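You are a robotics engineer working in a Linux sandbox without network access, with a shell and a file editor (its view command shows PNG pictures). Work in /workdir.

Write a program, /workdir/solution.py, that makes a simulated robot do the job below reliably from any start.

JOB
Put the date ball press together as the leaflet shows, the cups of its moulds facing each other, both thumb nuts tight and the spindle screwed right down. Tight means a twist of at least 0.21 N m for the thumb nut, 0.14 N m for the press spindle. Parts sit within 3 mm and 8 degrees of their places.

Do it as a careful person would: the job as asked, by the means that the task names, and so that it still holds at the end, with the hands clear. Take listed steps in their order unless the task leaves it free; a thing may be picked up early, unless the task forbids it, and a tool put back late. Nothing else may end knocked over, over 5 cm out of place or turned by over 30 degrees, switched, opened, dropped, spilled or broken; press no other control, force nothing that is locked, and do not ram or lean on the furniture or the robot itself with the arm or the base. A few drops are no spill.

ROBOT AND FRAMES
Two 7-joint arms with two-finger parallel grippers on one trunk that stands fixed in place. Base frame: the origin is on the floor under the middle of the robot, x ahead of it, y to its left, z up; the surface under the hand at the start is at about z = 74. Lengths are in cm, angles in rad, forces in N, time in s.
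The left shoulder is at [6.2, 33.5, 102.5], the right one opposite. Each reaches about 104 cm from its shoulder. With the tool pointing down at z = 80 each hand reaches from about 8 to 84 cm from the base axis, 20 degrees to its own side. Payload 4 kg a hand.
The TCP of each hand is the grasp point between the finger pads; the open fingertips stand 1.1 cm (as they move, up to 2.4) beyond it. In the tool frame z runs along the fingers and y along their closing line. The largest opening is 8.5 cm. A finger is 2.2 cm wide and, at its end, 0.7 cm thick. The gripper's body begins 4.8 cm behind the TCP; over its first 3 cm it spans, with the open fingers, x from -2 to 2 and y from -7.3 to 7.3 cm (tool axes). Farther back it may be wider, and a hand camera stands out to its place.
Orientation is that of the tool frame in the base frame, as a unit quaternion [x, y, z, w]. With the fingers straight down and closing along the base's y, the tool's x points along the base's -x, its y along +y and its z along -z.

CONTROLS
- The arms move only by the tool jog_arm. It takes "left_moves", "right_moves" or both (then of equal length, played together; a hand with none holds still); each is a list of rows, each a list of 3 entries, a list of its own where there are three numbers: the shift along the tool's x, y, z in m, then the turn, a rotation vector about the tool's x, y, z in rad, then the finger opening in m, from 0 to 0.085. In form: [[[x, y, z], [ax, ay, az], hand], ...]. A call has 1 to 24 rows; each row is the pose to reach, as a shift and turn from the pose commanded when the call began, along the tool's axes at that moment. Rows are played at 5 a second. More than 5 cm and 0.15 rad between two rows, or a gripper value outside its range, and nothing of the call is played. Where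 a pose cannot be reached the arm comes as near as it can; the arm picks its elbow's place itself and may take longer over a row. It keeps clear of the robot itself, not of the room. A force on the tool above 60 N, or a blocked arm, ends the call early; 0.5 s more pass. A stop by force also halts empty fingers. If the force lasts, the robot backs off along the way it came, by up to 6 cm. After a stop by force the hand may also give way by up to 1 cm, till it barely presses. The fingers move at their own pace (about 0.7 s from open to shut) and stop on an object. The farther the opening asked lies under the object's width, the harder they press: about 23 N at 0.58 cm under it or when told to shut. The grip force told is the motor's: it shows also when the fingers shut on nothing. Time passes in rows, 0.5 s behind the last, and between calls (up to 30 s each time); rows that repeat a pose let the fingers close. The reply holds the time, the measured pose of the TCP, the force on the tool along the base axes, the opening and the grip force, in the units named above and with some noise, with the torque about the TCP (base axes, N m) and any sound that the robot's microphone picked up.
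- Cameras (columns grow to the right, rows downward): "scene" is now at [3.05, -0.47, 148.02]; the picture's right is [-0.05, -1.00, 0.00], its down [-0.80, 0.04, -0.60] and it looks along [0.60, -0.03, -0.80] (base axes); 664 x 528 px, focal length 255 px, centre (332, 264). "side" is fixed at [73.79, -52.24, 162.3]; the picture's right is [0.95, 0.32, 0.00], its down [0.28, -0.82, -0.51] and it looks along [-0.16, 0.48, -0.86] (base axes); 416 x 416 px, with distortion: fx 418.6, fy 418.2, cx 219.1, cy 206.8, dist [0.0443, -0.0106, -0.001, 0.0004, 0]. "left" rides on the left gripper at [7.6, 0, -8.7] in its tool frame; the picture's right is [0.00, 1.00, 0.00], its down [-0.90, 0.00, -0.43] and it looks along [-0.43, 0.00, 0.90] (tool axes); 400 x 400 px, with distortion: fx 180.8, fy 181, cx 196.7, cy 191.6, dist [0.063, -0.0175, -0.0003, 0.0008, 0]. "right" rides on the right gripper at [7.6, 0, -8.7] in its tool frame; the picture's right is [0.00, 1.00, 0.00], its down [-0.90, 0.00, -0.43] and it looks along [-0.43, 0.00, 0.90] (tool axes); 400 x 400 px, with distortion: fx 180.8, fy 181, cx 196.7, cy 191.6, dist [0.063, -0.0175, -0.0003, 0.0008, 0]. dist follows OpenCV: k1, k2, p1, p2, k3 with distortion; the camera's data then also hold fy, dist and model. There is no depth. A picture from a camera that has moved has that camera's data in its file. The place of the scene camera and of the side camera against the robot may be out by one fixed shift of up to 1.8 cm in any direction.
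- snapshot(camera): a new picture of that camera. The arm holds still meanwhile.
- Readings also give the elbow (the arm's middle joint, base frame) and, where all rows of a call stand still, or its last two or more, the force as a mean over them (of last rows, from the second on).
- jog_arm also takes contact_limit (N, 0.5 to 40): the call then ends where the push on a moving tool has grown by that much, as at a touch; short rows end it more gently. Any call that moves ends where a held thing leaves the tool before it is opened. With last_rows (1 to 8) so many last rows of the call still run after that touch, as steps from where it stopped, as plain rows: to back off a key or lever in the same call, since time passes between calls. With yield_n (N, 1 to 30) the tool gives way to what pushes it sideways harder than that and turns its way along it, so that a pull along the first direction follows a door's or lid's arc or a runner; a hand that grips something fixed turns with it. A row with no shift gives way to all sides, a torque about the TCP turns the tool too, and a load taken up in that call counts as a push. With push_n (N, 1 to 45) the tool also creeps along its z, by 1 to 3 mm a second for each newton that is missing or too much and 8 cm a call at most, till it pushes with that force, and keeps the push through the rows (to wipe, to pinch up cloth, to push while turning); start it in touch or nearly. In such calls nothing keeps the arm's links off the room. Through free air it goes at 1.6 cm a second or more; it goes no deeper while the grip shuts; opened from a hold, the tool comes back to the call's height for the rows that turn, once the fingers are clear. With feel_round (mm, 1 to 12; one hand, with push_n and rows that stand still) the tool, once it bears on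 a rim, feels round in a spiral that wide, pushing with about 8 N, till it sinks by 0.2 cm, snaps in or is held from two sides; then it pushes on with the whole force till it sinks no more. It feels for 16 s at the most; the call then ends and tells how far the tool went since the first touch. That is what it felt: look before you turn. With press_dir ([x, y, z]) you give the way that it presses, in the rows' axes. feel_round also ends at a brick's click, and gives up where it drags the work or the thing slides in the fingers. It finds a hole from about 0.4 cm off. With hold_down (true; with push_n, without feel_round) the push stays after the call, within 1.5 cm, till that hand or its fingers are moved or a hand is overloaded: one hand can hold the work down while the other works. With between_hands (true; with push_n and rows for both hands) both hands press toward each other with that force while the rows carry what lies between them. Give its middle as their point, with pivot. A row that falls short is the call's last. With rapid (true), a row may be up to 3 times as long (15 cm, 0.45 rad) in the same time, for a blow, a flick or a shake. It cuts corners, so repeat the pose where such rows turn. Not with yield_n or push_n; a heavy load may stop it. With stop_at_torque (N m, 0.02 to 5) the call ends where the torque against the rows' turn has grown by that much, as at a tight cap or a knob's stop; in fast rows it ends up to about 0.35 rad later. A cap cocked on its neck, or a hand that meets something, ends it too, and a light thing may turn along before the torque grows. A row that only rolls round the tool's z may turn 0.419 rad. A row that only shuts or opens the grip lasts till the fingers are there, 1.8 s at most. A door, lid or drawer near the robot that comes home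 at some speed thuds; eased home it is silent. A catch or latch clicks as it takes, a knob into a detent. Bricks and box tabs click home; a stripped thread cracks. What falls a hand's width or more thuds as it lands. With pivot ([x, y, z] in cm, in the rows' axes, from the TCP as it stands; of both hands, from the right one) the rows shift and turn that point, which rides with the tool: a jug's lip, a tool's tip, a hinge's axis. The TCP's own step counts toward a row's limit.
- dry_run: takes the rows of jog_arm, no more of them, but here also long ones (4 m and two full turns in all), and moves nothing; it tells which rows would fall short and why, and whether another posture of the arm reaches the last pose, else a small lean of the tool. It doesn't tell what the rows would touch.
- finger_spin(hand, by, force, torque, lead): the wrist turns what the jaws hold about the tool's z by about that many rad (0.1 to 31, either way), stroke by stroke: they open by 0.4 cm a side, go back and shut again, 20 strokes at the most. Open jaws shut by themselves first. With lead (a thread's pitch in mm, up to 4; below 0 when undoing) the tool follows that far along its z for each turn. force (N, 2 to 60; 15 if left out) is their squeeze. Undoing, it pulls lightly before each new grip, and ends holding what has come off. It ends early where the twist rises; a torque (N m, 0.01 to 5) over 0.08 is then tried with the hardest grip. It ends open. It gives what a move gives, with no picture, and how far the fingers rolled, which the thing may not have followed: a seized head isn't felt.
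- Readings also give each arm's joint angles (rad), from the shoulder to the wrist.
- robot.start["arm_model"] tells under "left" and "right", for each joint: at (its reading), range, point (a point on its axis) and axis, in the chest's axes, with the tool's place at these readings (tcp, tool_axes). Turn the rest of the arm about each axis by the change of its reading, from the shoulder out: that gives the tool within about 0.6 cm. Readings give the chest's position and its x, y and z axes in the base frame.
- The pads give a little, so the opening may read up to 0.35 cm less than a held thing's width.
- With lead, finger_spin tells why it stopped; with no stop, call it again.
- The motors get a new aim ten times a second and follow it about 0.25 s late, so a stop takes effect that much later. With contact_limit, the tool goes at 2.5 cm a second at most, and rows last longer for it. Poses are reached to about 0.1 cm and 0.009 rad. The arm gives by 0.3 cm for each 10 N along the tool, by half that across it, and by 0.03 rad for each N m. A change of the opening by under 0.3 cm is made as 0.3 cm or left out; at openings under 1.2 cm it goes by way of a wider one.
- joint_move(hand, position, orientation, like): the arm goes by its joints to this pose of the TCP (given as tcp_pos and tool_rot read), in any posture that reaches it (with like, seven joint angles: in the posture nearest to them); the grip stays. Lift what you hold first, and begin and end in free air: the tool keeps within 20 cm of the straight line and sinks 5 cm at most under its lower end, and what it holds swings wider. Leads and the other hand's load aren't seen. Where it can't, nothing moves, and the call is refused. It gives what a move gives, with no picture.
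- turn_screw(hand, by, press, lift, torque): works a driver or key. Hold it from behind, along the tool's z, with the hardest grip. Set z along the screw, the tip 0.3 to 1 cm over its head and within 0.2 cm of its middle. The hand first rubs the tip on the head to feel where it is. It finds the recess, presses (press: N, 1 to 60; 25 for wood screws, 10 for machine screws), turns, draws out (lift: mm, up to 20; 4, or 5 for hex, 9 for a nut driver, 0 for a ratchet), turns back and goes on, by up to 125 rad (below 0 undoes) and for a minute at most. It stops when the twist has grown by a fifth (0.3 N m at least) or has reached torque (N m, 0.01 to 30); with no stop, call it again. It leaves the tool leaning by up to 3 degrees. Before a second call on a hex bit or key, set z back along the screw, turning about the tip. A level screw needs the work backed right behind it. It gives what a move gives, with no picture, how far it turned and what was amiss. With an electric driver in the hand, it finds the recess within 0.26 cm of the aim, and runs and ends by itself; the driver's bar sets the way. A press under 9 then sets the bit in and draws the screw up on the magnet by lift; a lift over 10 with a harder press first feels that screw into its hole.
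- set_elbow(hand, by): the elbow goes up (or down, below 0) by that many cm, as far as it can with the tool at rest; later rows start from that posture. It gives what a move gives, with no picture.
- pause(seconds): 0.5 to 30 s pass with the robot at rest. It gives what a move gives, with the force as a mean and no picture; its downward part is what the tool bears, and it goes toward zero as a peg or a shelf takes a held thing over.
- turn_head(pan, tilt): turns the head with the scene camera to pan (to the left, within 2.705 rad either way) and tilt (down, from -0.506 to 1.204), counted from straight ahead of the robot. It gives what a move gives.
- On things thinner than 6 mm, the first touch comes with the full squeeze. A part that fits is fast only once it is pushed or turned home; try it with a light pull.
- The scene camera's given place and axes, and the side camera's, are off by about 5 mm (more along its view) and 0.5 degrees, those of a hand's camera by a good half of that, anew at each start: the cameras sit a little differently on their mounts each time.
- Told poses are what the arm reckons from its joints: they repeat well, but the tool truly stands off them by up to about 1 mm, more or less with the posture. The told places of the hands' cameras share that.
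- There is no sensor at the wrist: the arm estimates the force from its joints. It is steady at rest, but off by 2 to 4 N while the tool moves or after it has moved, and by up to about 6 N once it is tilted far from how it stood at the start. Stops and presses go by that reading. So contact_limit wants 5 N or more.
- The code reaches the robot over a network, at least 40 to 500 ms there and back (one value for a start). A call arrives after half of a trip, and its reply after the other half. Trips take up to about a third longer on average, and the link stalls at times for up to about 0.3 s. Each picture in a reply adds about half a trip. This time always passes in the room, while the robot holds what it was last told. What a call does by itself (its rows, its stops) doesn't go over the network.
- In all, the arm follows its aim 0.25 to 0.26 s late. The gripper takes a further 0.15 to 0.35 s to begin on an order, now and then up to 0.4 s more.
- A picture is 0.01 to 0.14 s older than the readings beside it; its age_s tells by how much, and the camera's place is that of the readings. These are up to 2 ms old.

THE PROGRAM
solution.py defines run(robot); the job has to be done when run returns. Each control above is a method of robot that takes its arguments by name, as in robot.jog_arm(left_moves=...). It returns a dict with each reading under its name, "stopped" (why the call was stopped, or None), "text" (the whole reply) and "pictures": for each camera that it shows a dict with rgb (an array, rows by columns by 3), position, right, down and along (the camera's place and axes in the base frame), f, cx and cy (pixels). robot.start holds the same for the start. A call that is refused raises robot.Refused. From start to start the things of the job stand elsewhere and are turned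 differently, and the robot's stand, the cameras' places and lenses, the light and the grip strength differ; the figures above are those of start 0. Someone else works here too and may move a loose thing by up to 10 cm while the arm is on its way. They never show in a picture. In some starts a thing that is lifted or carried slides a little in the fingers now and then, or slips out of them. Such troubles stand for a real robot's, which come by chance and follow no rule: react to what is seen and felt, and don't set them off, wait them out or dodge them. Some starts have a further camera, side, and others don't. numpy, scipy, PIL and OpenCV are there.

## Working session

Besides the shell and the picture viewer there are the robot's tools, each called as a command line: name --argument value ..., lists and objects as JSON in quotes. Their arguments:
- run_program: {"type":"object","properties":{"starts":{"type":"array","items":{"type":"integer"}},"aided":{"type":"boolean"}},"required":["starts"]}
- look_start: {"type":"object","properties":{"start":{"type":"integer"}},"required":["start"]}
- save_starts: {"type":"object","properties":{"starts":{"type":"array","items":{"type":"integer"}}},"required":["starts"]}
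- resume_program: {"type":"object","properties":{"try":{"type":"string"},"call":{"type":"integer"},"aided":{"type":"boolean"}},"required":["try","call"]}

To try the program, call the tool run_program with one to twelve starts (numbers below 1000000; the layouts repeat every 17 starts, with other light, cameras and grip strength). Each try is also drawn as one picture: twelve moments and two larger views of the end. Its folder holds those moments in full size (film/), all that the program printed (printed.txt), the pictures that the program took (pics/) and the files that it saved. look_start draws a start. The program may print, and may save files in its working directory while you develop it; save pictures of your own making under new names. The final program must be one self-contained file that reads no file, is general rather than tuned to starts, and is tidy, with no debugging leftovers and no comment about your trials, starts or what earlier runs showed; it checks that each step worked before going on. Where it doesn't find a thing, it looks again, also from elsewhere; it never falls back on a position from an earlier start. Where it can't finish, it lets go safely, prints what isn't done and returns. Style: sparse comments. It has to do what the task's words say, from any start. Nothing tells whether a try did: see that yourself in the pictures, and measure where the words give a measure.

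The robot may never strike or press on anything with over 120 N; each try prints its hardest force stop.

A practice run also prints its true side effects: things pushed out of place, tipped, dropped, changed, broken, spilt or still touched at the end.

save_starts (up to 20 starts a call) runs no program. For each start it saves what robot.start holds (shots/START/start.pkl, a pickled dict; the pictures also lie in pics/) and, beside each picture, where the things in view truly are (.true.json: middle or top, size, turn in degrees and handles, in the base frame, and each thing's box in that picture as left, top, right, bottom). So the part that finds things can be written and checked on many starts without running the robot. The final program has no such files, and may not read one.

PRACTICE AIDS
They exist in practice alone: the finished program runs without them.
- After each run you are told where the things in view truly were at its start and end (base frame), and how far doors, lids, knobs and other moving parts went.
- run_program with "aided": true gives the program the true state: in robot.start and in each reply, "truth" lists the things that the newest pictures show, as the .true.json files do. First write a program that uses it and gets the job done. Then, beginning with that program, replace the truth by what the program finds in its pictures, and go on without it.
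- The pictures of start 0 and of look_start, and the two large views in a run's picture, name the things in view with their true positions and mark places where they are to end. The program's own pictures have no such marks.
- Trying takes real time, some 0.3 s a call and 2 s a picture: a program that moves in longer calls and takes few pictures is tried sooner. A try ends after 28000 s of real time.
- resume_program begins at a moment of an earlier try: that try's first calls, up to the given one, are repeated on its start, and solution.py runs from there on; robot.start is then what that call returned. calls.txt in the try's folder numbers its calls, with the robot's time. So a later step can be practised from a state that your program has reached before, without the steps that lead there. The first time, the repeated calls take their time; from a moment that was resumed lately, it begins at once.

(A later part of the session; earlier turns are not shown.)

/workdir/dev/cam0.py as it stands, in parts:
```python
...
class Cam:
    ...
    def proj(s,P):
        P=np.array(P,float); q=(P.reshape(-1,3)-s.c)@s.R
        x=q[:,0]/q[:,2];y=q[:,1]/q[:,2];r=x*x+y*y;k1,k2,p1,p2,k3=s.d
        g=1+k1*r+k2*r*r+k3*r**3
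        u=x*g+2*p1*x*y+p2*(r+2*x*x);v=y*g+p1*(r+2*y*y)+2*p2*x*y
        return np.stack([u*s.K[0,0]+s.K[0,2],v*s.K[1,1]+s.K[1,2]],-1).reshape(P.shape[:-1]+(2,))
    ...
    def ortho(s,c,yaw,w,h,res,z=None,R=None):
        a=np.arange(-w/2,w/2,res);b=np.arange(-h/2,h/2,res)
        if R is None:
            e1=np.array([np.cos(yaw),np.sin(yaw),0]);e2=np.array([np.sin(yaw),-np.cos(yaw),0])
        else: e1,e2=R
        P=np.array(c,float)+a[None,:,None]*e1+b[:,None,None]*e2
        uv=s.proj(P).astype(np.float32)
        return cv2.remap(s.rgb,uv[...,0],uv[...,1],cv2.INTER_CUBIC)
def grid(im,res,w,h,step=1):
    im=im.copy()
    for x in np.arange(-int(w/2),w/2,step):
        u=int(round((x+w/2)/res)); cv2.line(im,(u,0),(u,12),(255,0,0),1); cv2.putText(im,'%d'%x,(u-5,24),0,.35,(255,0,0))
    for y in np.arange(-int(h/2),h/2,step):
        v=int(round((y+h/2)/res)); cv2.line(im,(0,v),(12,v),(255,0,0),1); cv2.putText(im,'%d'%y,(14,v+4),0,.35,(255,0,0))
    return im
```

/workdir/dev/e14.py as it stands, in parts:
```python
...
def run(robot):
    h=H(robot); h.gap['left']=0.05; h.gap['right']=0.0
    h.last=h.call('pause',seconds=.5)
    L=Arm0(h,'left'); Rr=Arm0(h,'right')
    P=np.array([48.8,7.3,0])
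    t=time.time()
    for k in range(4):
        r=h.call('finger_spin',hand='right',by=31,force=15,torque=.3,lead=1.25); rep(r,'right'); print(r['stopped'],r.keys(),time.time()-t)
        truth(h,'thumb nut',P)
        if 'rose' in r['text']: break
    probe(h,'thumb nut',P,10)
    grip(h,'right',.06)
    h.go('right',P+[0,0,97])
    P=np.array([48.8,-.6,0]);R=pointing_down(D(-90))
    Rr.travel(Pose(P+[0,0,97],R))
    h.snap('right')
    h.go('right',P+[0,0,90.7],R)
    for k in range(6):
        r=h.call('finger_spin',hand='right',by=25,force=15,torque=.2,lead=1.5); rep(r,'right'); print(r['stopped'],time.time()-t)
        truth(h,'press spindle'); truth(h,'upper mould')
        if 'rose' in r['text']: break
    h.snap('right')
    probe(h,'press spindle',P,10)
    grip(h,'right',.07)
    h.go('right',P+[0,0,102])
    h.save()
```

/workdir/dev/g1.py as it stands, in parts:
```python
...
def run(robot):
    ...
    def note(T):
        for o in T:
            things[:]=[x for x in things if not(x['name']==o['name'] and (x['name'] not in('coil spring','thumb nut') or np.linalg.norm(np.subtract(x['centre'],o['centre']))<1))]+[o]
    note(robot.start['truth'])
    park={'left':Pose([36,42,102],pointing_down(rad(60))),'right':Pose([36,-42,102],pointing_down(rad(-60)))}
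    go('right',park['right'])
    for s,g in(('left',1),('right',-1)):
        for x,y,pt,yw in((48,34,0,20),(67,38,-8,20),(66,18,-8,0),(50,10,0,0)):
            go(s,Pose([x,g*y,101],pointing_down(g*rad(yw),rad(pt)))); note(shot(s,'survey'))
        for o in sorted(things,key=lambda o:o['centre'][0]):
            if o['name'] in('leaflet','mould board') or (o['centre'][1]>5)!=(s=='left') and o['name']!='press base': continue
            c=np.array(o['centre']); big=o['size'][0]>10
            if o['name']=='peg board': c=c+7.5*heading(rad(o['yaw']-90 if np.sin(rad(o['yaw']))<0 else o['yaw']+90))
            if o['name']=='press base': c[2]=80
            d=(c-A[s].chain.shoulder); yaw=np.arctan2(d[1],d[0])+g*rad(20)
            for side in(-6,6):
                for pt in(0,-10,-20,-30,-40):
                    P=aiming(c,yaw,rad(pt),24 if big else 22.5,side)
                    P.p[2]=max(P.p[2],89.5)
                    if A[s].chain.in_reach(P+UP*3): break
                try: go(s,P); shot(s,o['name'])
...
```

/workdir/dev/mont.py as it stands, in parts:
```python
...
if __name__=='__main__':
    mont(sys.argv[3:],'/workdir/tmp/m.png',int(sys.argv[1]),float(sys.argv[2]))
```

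```bash
cd /workdir; sort -k3 -n tmp/load.txt | grep Mem | tail -1
cat > dev/data.py <<'EOF'
import pickle,glob,cv2,numpy as np
RUNS={int(f.split('start')[1].split('/')[0]):f for f in sorted(glob.glob('/workdir/runs/02[012]_start*/data.pkl'))}
def load(s):
    D=pickle.load(open(RUNS[s],'rb'))
    for d in D['data']: d['pic']['rgb']=cv2.imdecode(d['pic']['rgb'],1)
    return D['data']
def things(data,upto='pulled'):
    out=[]
    for d in data:
        if d['tag']==upto: break
        for o in d['truth']:
            if not any(x['name']==o['name'] and np.linalg.norm(np.subtract(x['centre'],o['centre']))<1 for x in out): out.append(o)
    return out
def sheet(ims,cols,out='/workdir/tmp/m.png'):
    h=max(i.shape[0] for i in ims);w=max(i.shape[1] for i in ims)
    W=np.zeros((h*((len(ims)+cols-1)//cols),w*cols,3),np.uint8)
    for k,i in enumerate(ims): W[k//cols*h:k//cols*h+i.shape[0],k%cols*w:k%cols*w+i.shape[1]]=i
    cv2.imwrite(out,W[...,::-1])
EOF
cd dev && python3 - <<'EOF'
from data import *
from cam0 import Cam
ims=[]
for s in (34,35,37,41,44,47,48,50):
    data=load(s)
    for name in('thumb nut','coil spring','press spindle'):
        ds=[d for d in data if d['tag']==name][::2]
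        T=sorted([o for o in things(data) if o['name']==name],key=lambda o:o['centre'][0])
        for d,o in zip(ds,T):
            u,v=Cam(d['pic']).proj(o['centre']); r=45 if 'spindle' in name else 22
            im=cv2.resize(cv2.getRectSubPix(d['pic']['rgb'],(2*r,2*r),(float(u),float(v))),(160,160),interpolation=cv2.INTER_CUBIC)
            cv2.putText(im,f"{s} t{o['tilt']}",(2,12),0,.45,(255,0,0),1); ims.append(im)
sheet(ims,10)
EOF
```

```text
Mem:            3984        1005        2819          13         381        2978
```

View /workdir/tmp/m.png

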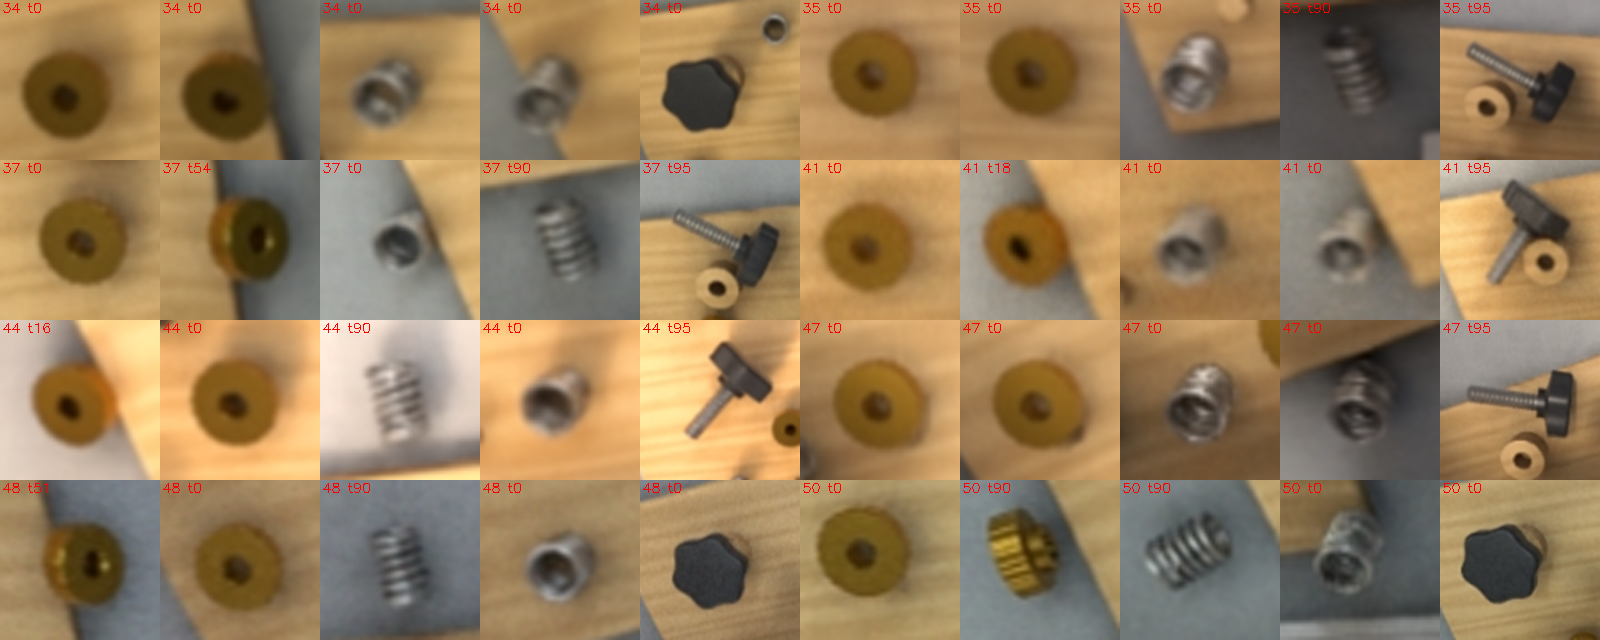

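```bash
cd /workdir/dev && python3 - <<'EOF'
from data import *
from cam0 import Cam,grid
from scipy.spatial.transform import Rotation as R
ims=[]
def add(s,name,k,w,res,yaw=None,z=None,views=(0,1)):
    data=load(s); ds=[d for d in data if d['tag']==name][2*k:2*k+2]
    o=sorted([o for o in things(data) if o['name']==name],key=lambda o:o['centre'][0])[k]
    c=list(o['centre']); 
    if z: c[2]=z
    print(s,o)
    for i in views:
        d=ds[i]; ims.append(grid(Cam(d['pic']).ortho(c,np.radians(o['yaw'] if yaw is None else yaw),w,w,res),res,w,w)); print('  cam',np.round(np.array(d['pic']['position'])-c,1))
add(50,'thumb nut',1,6,.015)
add(50,'coil spring',0,6,.015)
add(47,'press spindle',0,10,.025)
add(35,'press spindle',0,10,.025)
add(50,'press spindle',0,10,.025,z=81.6)
add(37,'thumb nut',1,6,.015)
sheet(ims,4)
EOF
```

```text
50 {'name': 'thumb nut', 'centre': [68.5, -38.7, 75.3], 'size': [2.8, 2.8, 1.5], 'yaw': -8.0, 'tilt': 90, 'foot_top_z': [73.5, 77.1]}
  cam [-1.9  7.5 22.9]
  cam [-7.1 -3.3 22.9]
50 {'name': 'coil spring', 'centre': [74.5, -40.3, 74.9], 'size': [1.9, 1.8, 2.4], 'yaw': -177.0, 'tilt': 90, 'foot_top_z': [73.6, 76.1]}
  cam [-5.2  9.2 21.7]
  cam [-10.5  -1.6  21.9]
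47 {'name': 'press spindle', 'centre': [57.9, -32.1, 77.5], 'size': [4.6, 4.6, 6.6], 'yaw': 142.0, 'tilt': 95, 'foot_top_z': [74.1, 80.8]}
  cam [-2.6  7.3 21.9]
  cam [-6.4 -4.1 21.9]
35 {'name': 'press spindle', 'centre': [54.0, -15.1, 77.5], 'size': [4.6, 4.6, 6.6], 'yaw': 140.0, 'tilt': 95, 'foot_top_z': [74.0, 80.9]}
  cam [-5.   5.8 21.9]
  cam [-4.8 -6.2 21.9]
50 {'name': 'press spindle', 'centre': [57.1, -28.3, 78.3], 'size': [4.6, 4.6, 6.6], 'yaw': 88.0, 'tilt': 0, 'foot_top_z': [75.0, 81.6]}
  cam [-3.3  7.2 18.6]
  cam [-6.2 -4.6 18.7]
37 {'name': 'thumb nut', 'centre': [63.2, -14.7, 75.3], 'size': [2.8, 2.8, 1.5], 'yaw': -101.0, 'tilt': 54, 'foot_top_z': [73.6, 77.0]}
  cam [-4.5  6.2 22.9]
  cam [-5.  -5.9 22.8]
```

View /workdir/tmp/m.png

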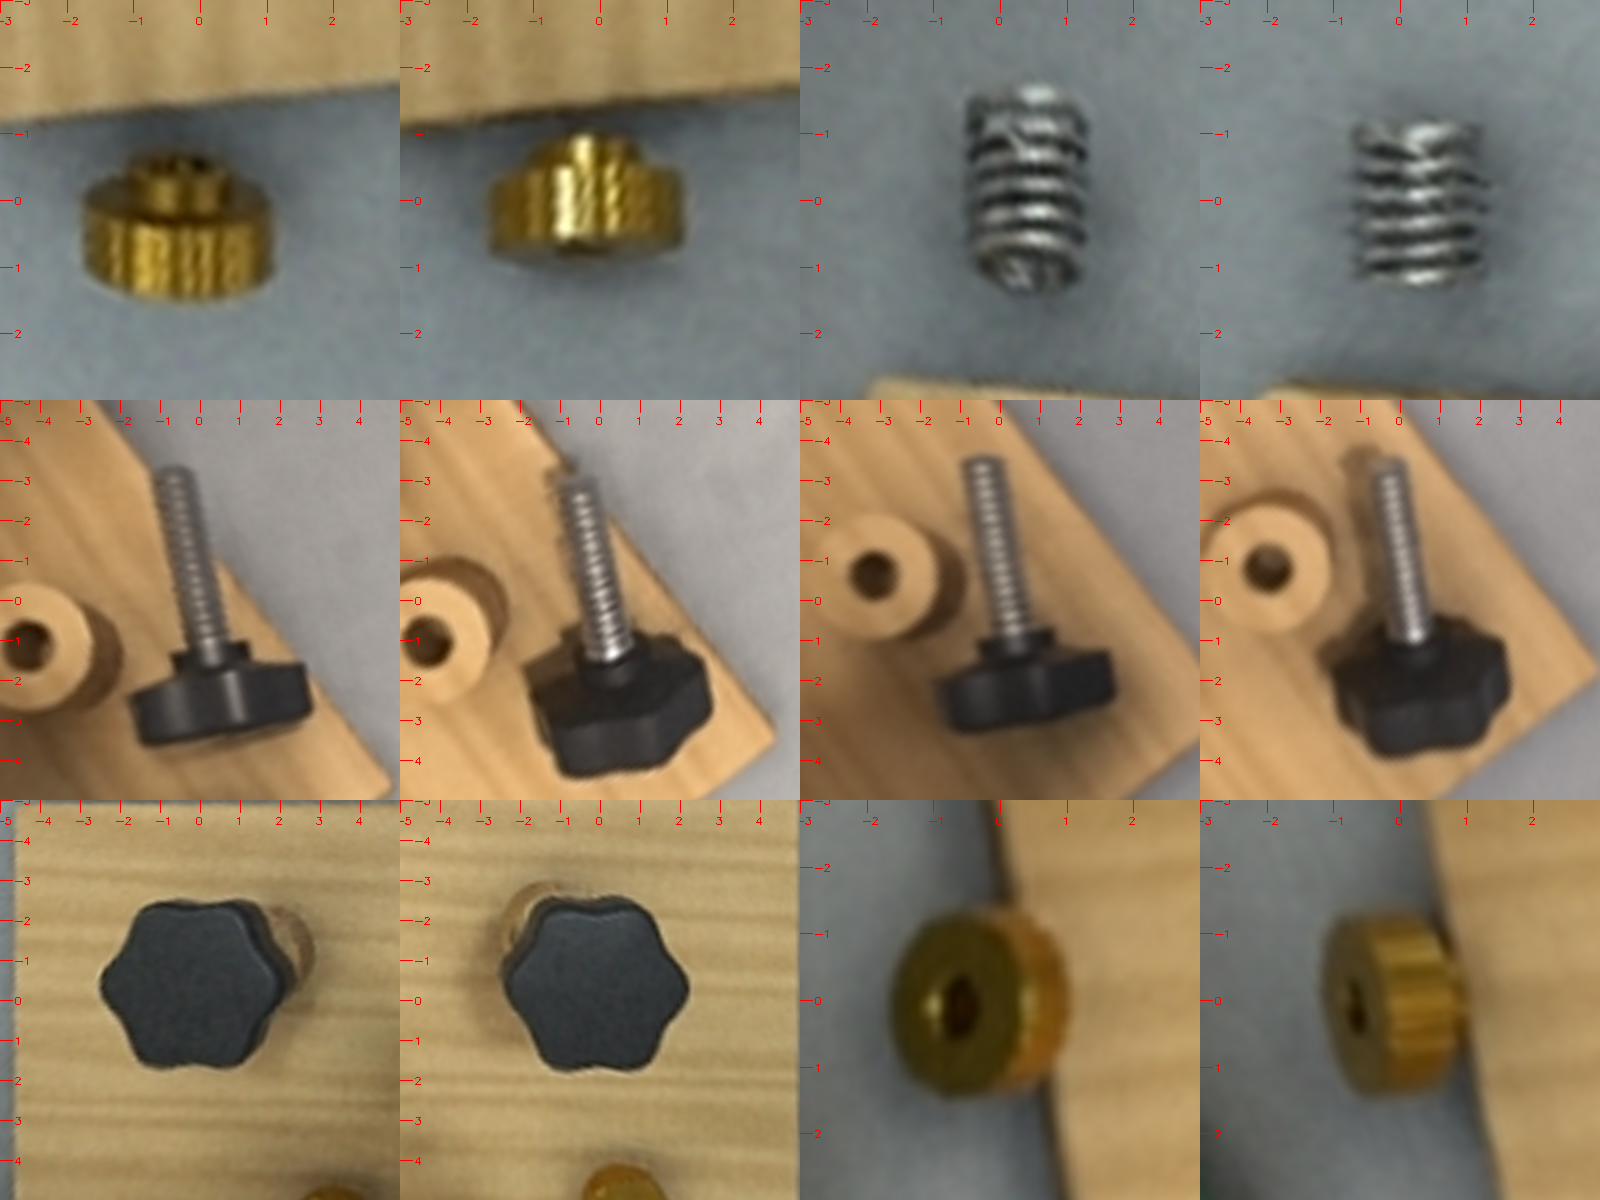

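```bash
cd /workdir/dev && python3 - <<'EOF'
from data import *
from cam0 import Cam,grid
ims=[]
def add(s,name,w,h,res,z,views=(0,1),tag=None,after=False):
    data=load(s); ds=[d for d in data if d['tag']==(tag or name)]
    o=[o for o in (ds[0]['truth'] if after else things(data)) if o['name']==name][0]
    c=list(o['centre']); c[2]=z
    print(s,o)
    for i in views:
        d=ds[i]; ims.append(grid(Cam(d['pic']).ortho(c,np.radians(o['yaw']),w,h,res),res,w,h))
add(36,'bridge bar',24,8,.03,76.5)
add(50,'bridge bar',24,8,.03,76.4)
add(36,'upper mould',24,8,.03,77.2)
add(47,'lower mould',24,8,.03,76.2)
sheet(ims,2,'/workdir/tmp/m.png'); ims=[]
add(50,'press base',28,18,.035,75.8,views=(0,3,4,6),tag='calib',after=True)
sheet(ims,2,'/workdir/tmp/m2.png')
EOF
```

```text
36 {'name': 'bridge bar', 'centre': [57.8, 26.7, 76.1], 'size': [18.8, 3.0, 2.2], 'yaw': 96.0, 'tilt': 0, 'foot_top_z': [75.0, 77.2]}
50 {'name': 'bridge bar', 'centre': [78.0, 22.7, 75.8], 'size': [18.8, 3.0, 2.2], 'yaw': -97.0, 'tilt': 15, 'foot_top_z': [74.0, 77.5]}
36 {'name': 'upper mould', 'centre': [63.7, 28.4, 76.2], 'size': [18.8, 5.0, 2.5], 'yaw': -89.0, 'tilt': 0, 'foot_top_z': [75.0, 77.5]}
47 {'name': 'lower mould', 'centre': [52.6, 23.9, 75.1], 'size': [18.8, 5.0, 2.2], 'yaw': 94.0, 'tilt': 0, 'foot_top_z': [74.0, 76.2]}
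50 {'name': 'press base', 'centre': [48.3, -3.4, 80.1], 'size': [22.0, 10.0, 12.3], 'yaw': 5.0, 'tilt': 0, 'foot_top_z': [74.0, 86.3]}
```

View /workdir/tmp/m.png

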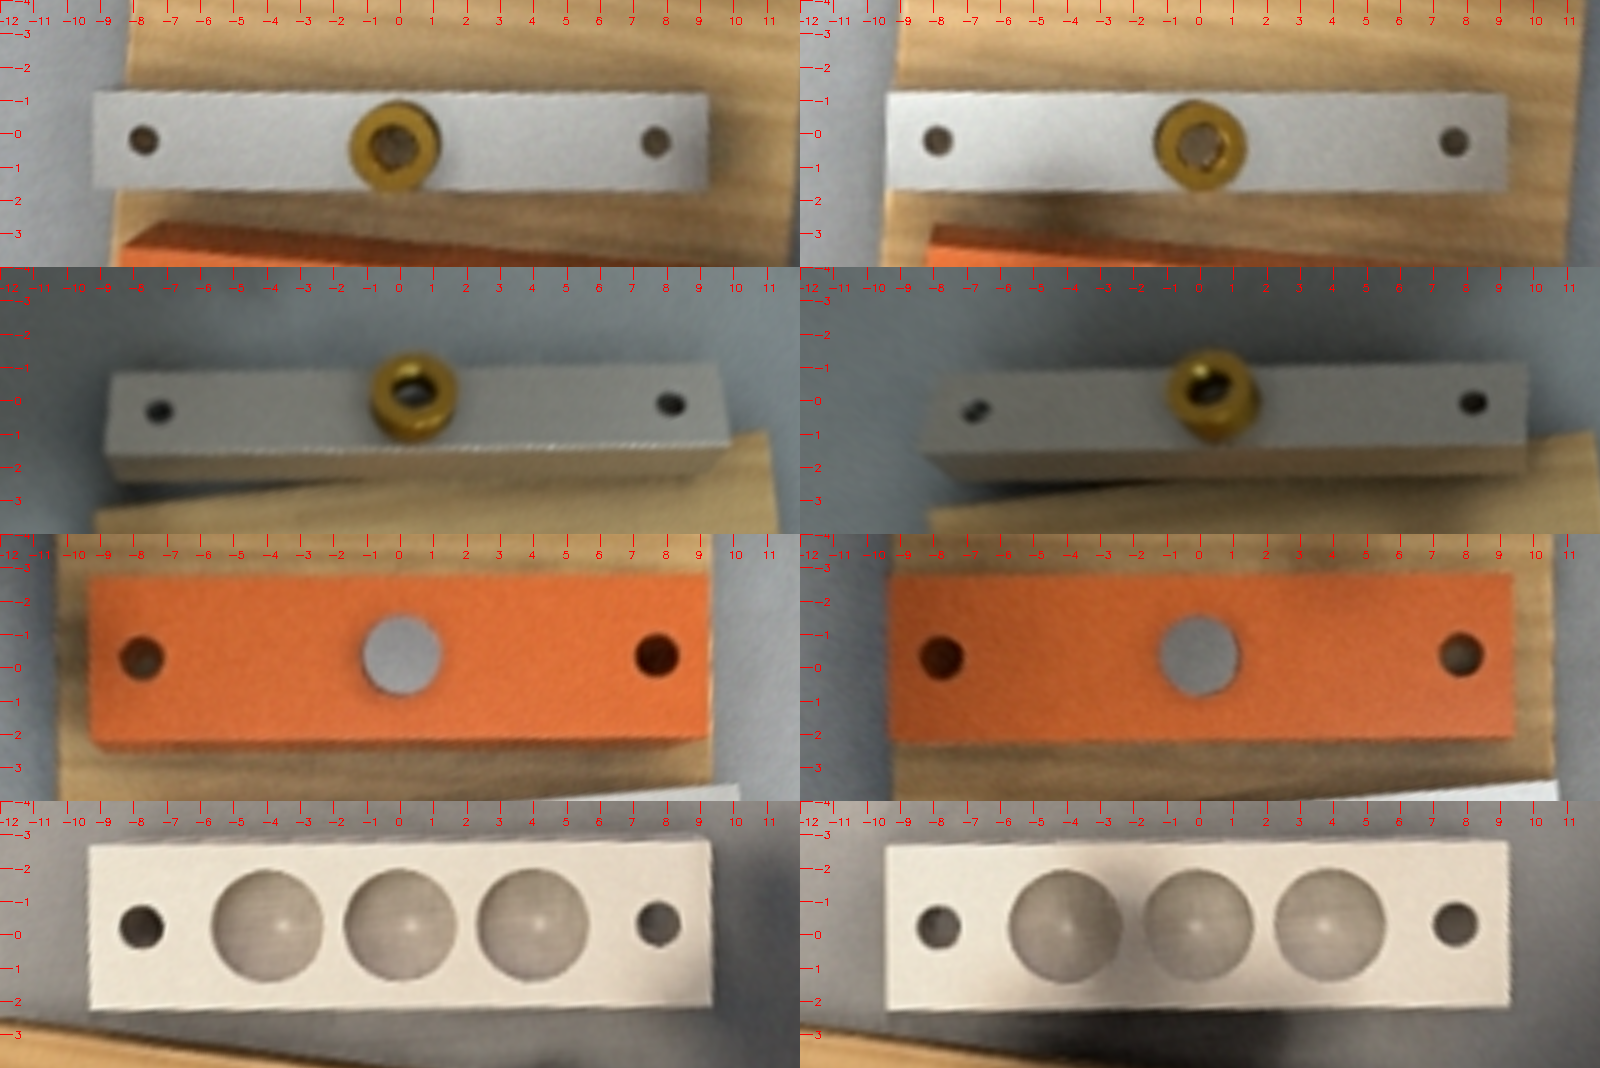

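View /workdir/tmp/m2.png

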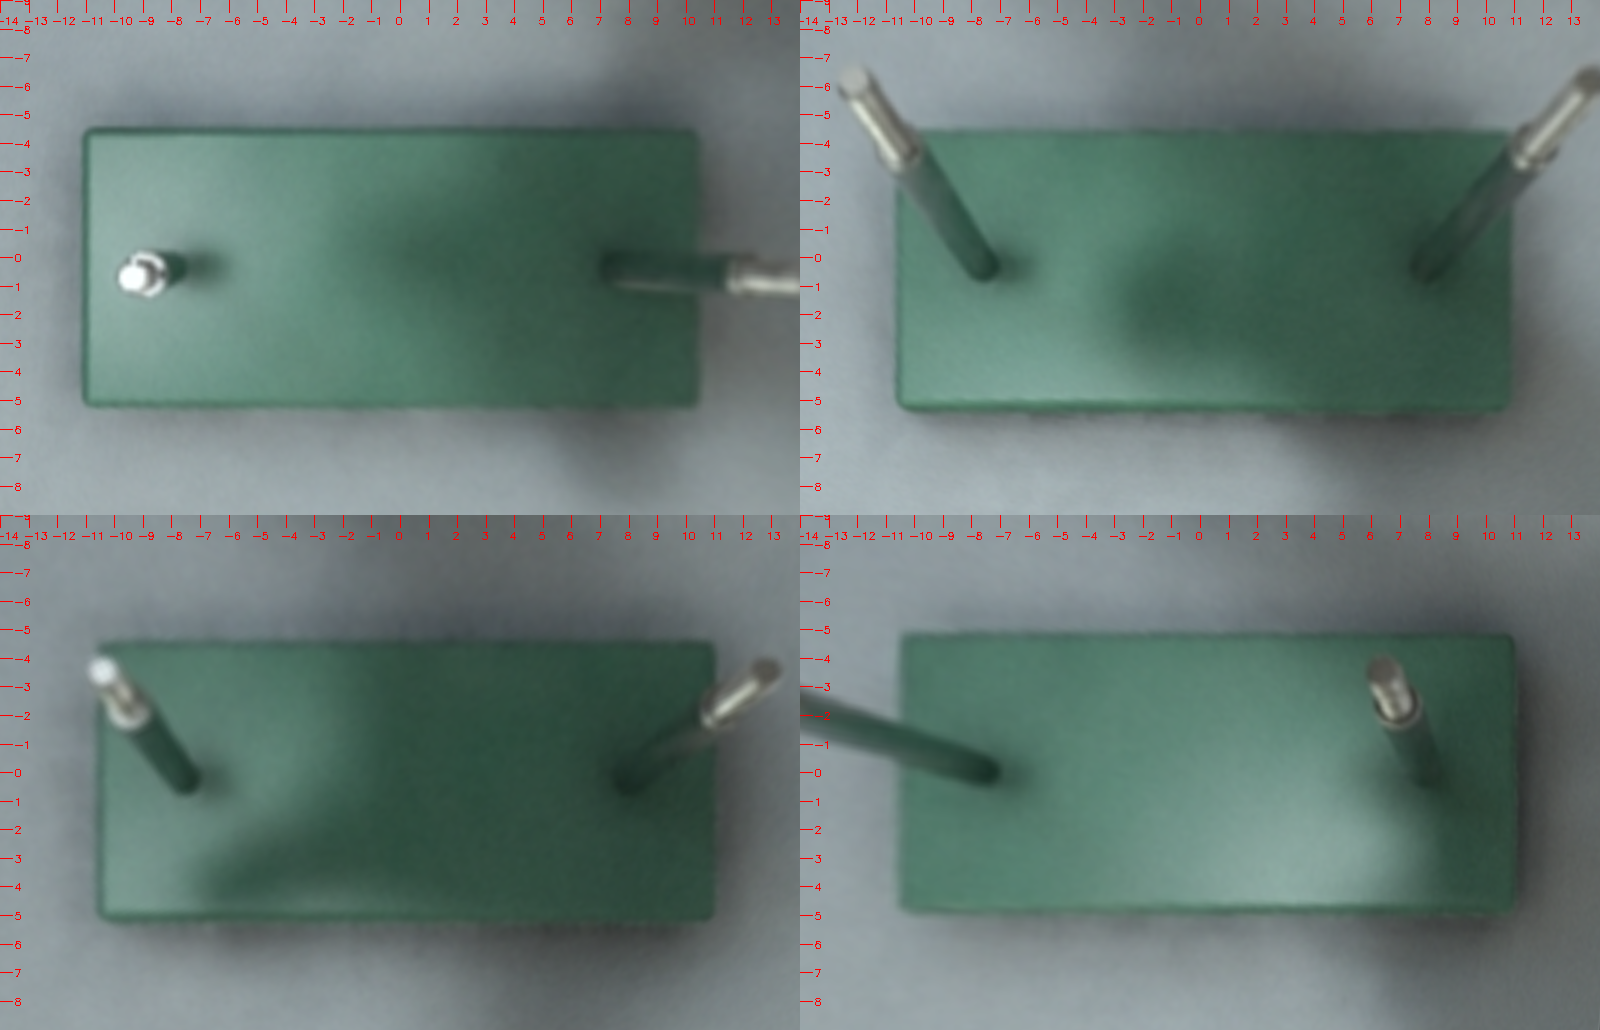

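```bash
cd /workdir
cd dev && python3 - <<'EOF'
from data import *
from cam0 import Cam
import collections
pts={'thumb nut':[(.9,0,.75),(-.9,0,.75),(0,.9,.75)],'press spindle':[(0,0,3.3)],'upper mould':[(4,0,.95),(-4,0,.95)],'lower mould':[(6,1.8,1.1),(-6,-1.8,1.1)],'bridge bar':[(4,0,.1),(-4,0,.1)],'press base':[(4,3,-4.3),(-4,-3,-4.3)],'peg board':[(7,10,-.6),(-7,-10,-.6),(7,-10,-.6)],'mould board':[(9,11,.5),(-9,11,.5)]}
S=collections.defaultdict(list); W=[]
for s in RUNS:
    data=load(s); T=things(data)
    for d in data:
        if d['tag'] in('calib','pulled','post'): continue
        im=cv2.GaussianBlur(d['pic']['rgb'].astype(np.float32),(0,0),.8)+4; c=Cam(d['pic'])
        L=np.log(im); a=L[...,0]-L[...,1]; b=L[...,1]-L[...,2]; l=L.mean(-1)
        m=(np.hypot(a,b)<.25)&(l>np.log(55)); m[215:]=0
        a0,b0,l0=np.median(a[m]),np.median(b[m]),np.median(l[m]); W.append((a0,b0,np.exp(l0),np.median(l[345:395,170:230])-l0))
        for o in T:
            if o['name'] in pts and o['tilt']<6:
                y=np.radians(o['yaw']);R=np.array([[np.cos(y),-np.sin(y),0],[np.sin(y),np.cos(y),0],[0,0,1]])
                for u,v in c.proj(np.array(pts[o['name']])@R.T+o['centre']):
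                    if 20<u<380 and 10<v<205: S[o['name']].append((a[int(v+.5),int(u+.5)]-a0,b[int(v+.5),int(u+.5)]-b0,l[int(v+.5),int(u+.5)]-l0))
print('wb',np.percentile(W,[1,10,50,90,99],axis=0).T.round(2))
im=np.full((700,1400,3),255,np.uint8)
cols=[(200,160,0),(0,0,0),(255,80,0),(0,200,255),(120,120,120),(0,160,0),(255,0,255),(255,0,255)]
for (k,v),col in zip(sorted(S.items(),key=lambda kv:list(pts).index(kv[0])),cols):
    print(k,len(v),np.percentile(v,[3,15,50,85,97],axis=0).T.round(2).tolist())
    for a,b,l in v:
        cv2.circle(im,(int(300+a*300),int(600-b*300)),1,col,-1); cv2.circle(im,(int(1100+l*200),int(600-b*300)),1,col,-1)
cv2.line(im,(300,0),(300,700),(0,0,0));cv2.line(im,(0,600),(1400,600),(0,0,0));cv2.line(im,(1100,0),(1100,700),(0,0,0))
sheet([im],1)
EOF
```

```text
wb [[-7.0000e-02 -5.0000e-02  1.0000e-02  5.0000e-02  1.2000e-01]
 [-6.0000e-02 -2.0000e-02  2.0000e-02  7.0000e-02  1.1000e-01]
 [ 1.0152e+02  1.1800e+02  1.4155e+02  1.6760e+02  2.1625e+02]
 [-1.7800e+00 -1.6900e+00 -1.5300e+00 -1.3100e+00 -1.1800e+00]]
thumb nut 862 [[0.0, 0.25, 0.3, 0.34, 0.4], [0.08, 0.79, 1.08, 1.19, 1.34], [-1.38, -1.08, -0.77, -0.35, 0.16]]
press spindle 76 [[-0.02, -0.0, 0.01, 0.03, 0.18], [-0.03, -0.01, 0.0, 0.02, 0.33], [-1.24, -1.05, -0.92, -0.43, 0.05]]
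upper mould 243 [[-0.04, 0.51, 0.7, 0.74, 0.77], [-0.0, 0.38, 0.64, 0.76, 0.82], [-0.93, -0.68, -0.34, -0.1, 0.11]]
lower mould 195 [[-0.02, -0.0, 0.04, 0.06, 0.28], [-0.01, 0.02, 0.05, 0.08, 0.42], [-0.46, -0.07, 0.34, 0.48, 0.6]]
bridge bar 122 [[-0.04, 0.01, 0.05, 0.09, 0.1], [-0.02, 0.02, 0.06, 0.09, 0.19], [-0.53, -0.29, -0.09, 0.26, 0.46]]
press base 320 [[-0.43, -0.4, -0.36, -0.3, 0.02], [0.07, 0.15, 0.17, 0.19, 0.21], [-0.89, -0.7, -0.5, -0.31, -0.1]]
peg board 477 [[-0.01, 0.16, 0.21, 0.23, 0.25], [0.01, 0.31, 0.38, 0.41, 0.43], [-0.53, -0.16, 0.02, 0.16, 0.26]]
mould board 194 [[-0.01, 0.18, 0.23, 0.25, 0.27], [-0.02, 0.27, 0.4, 0.43, 0.46], [-0.83, -0.43, -0.08, 0.11, 0.19]]
```

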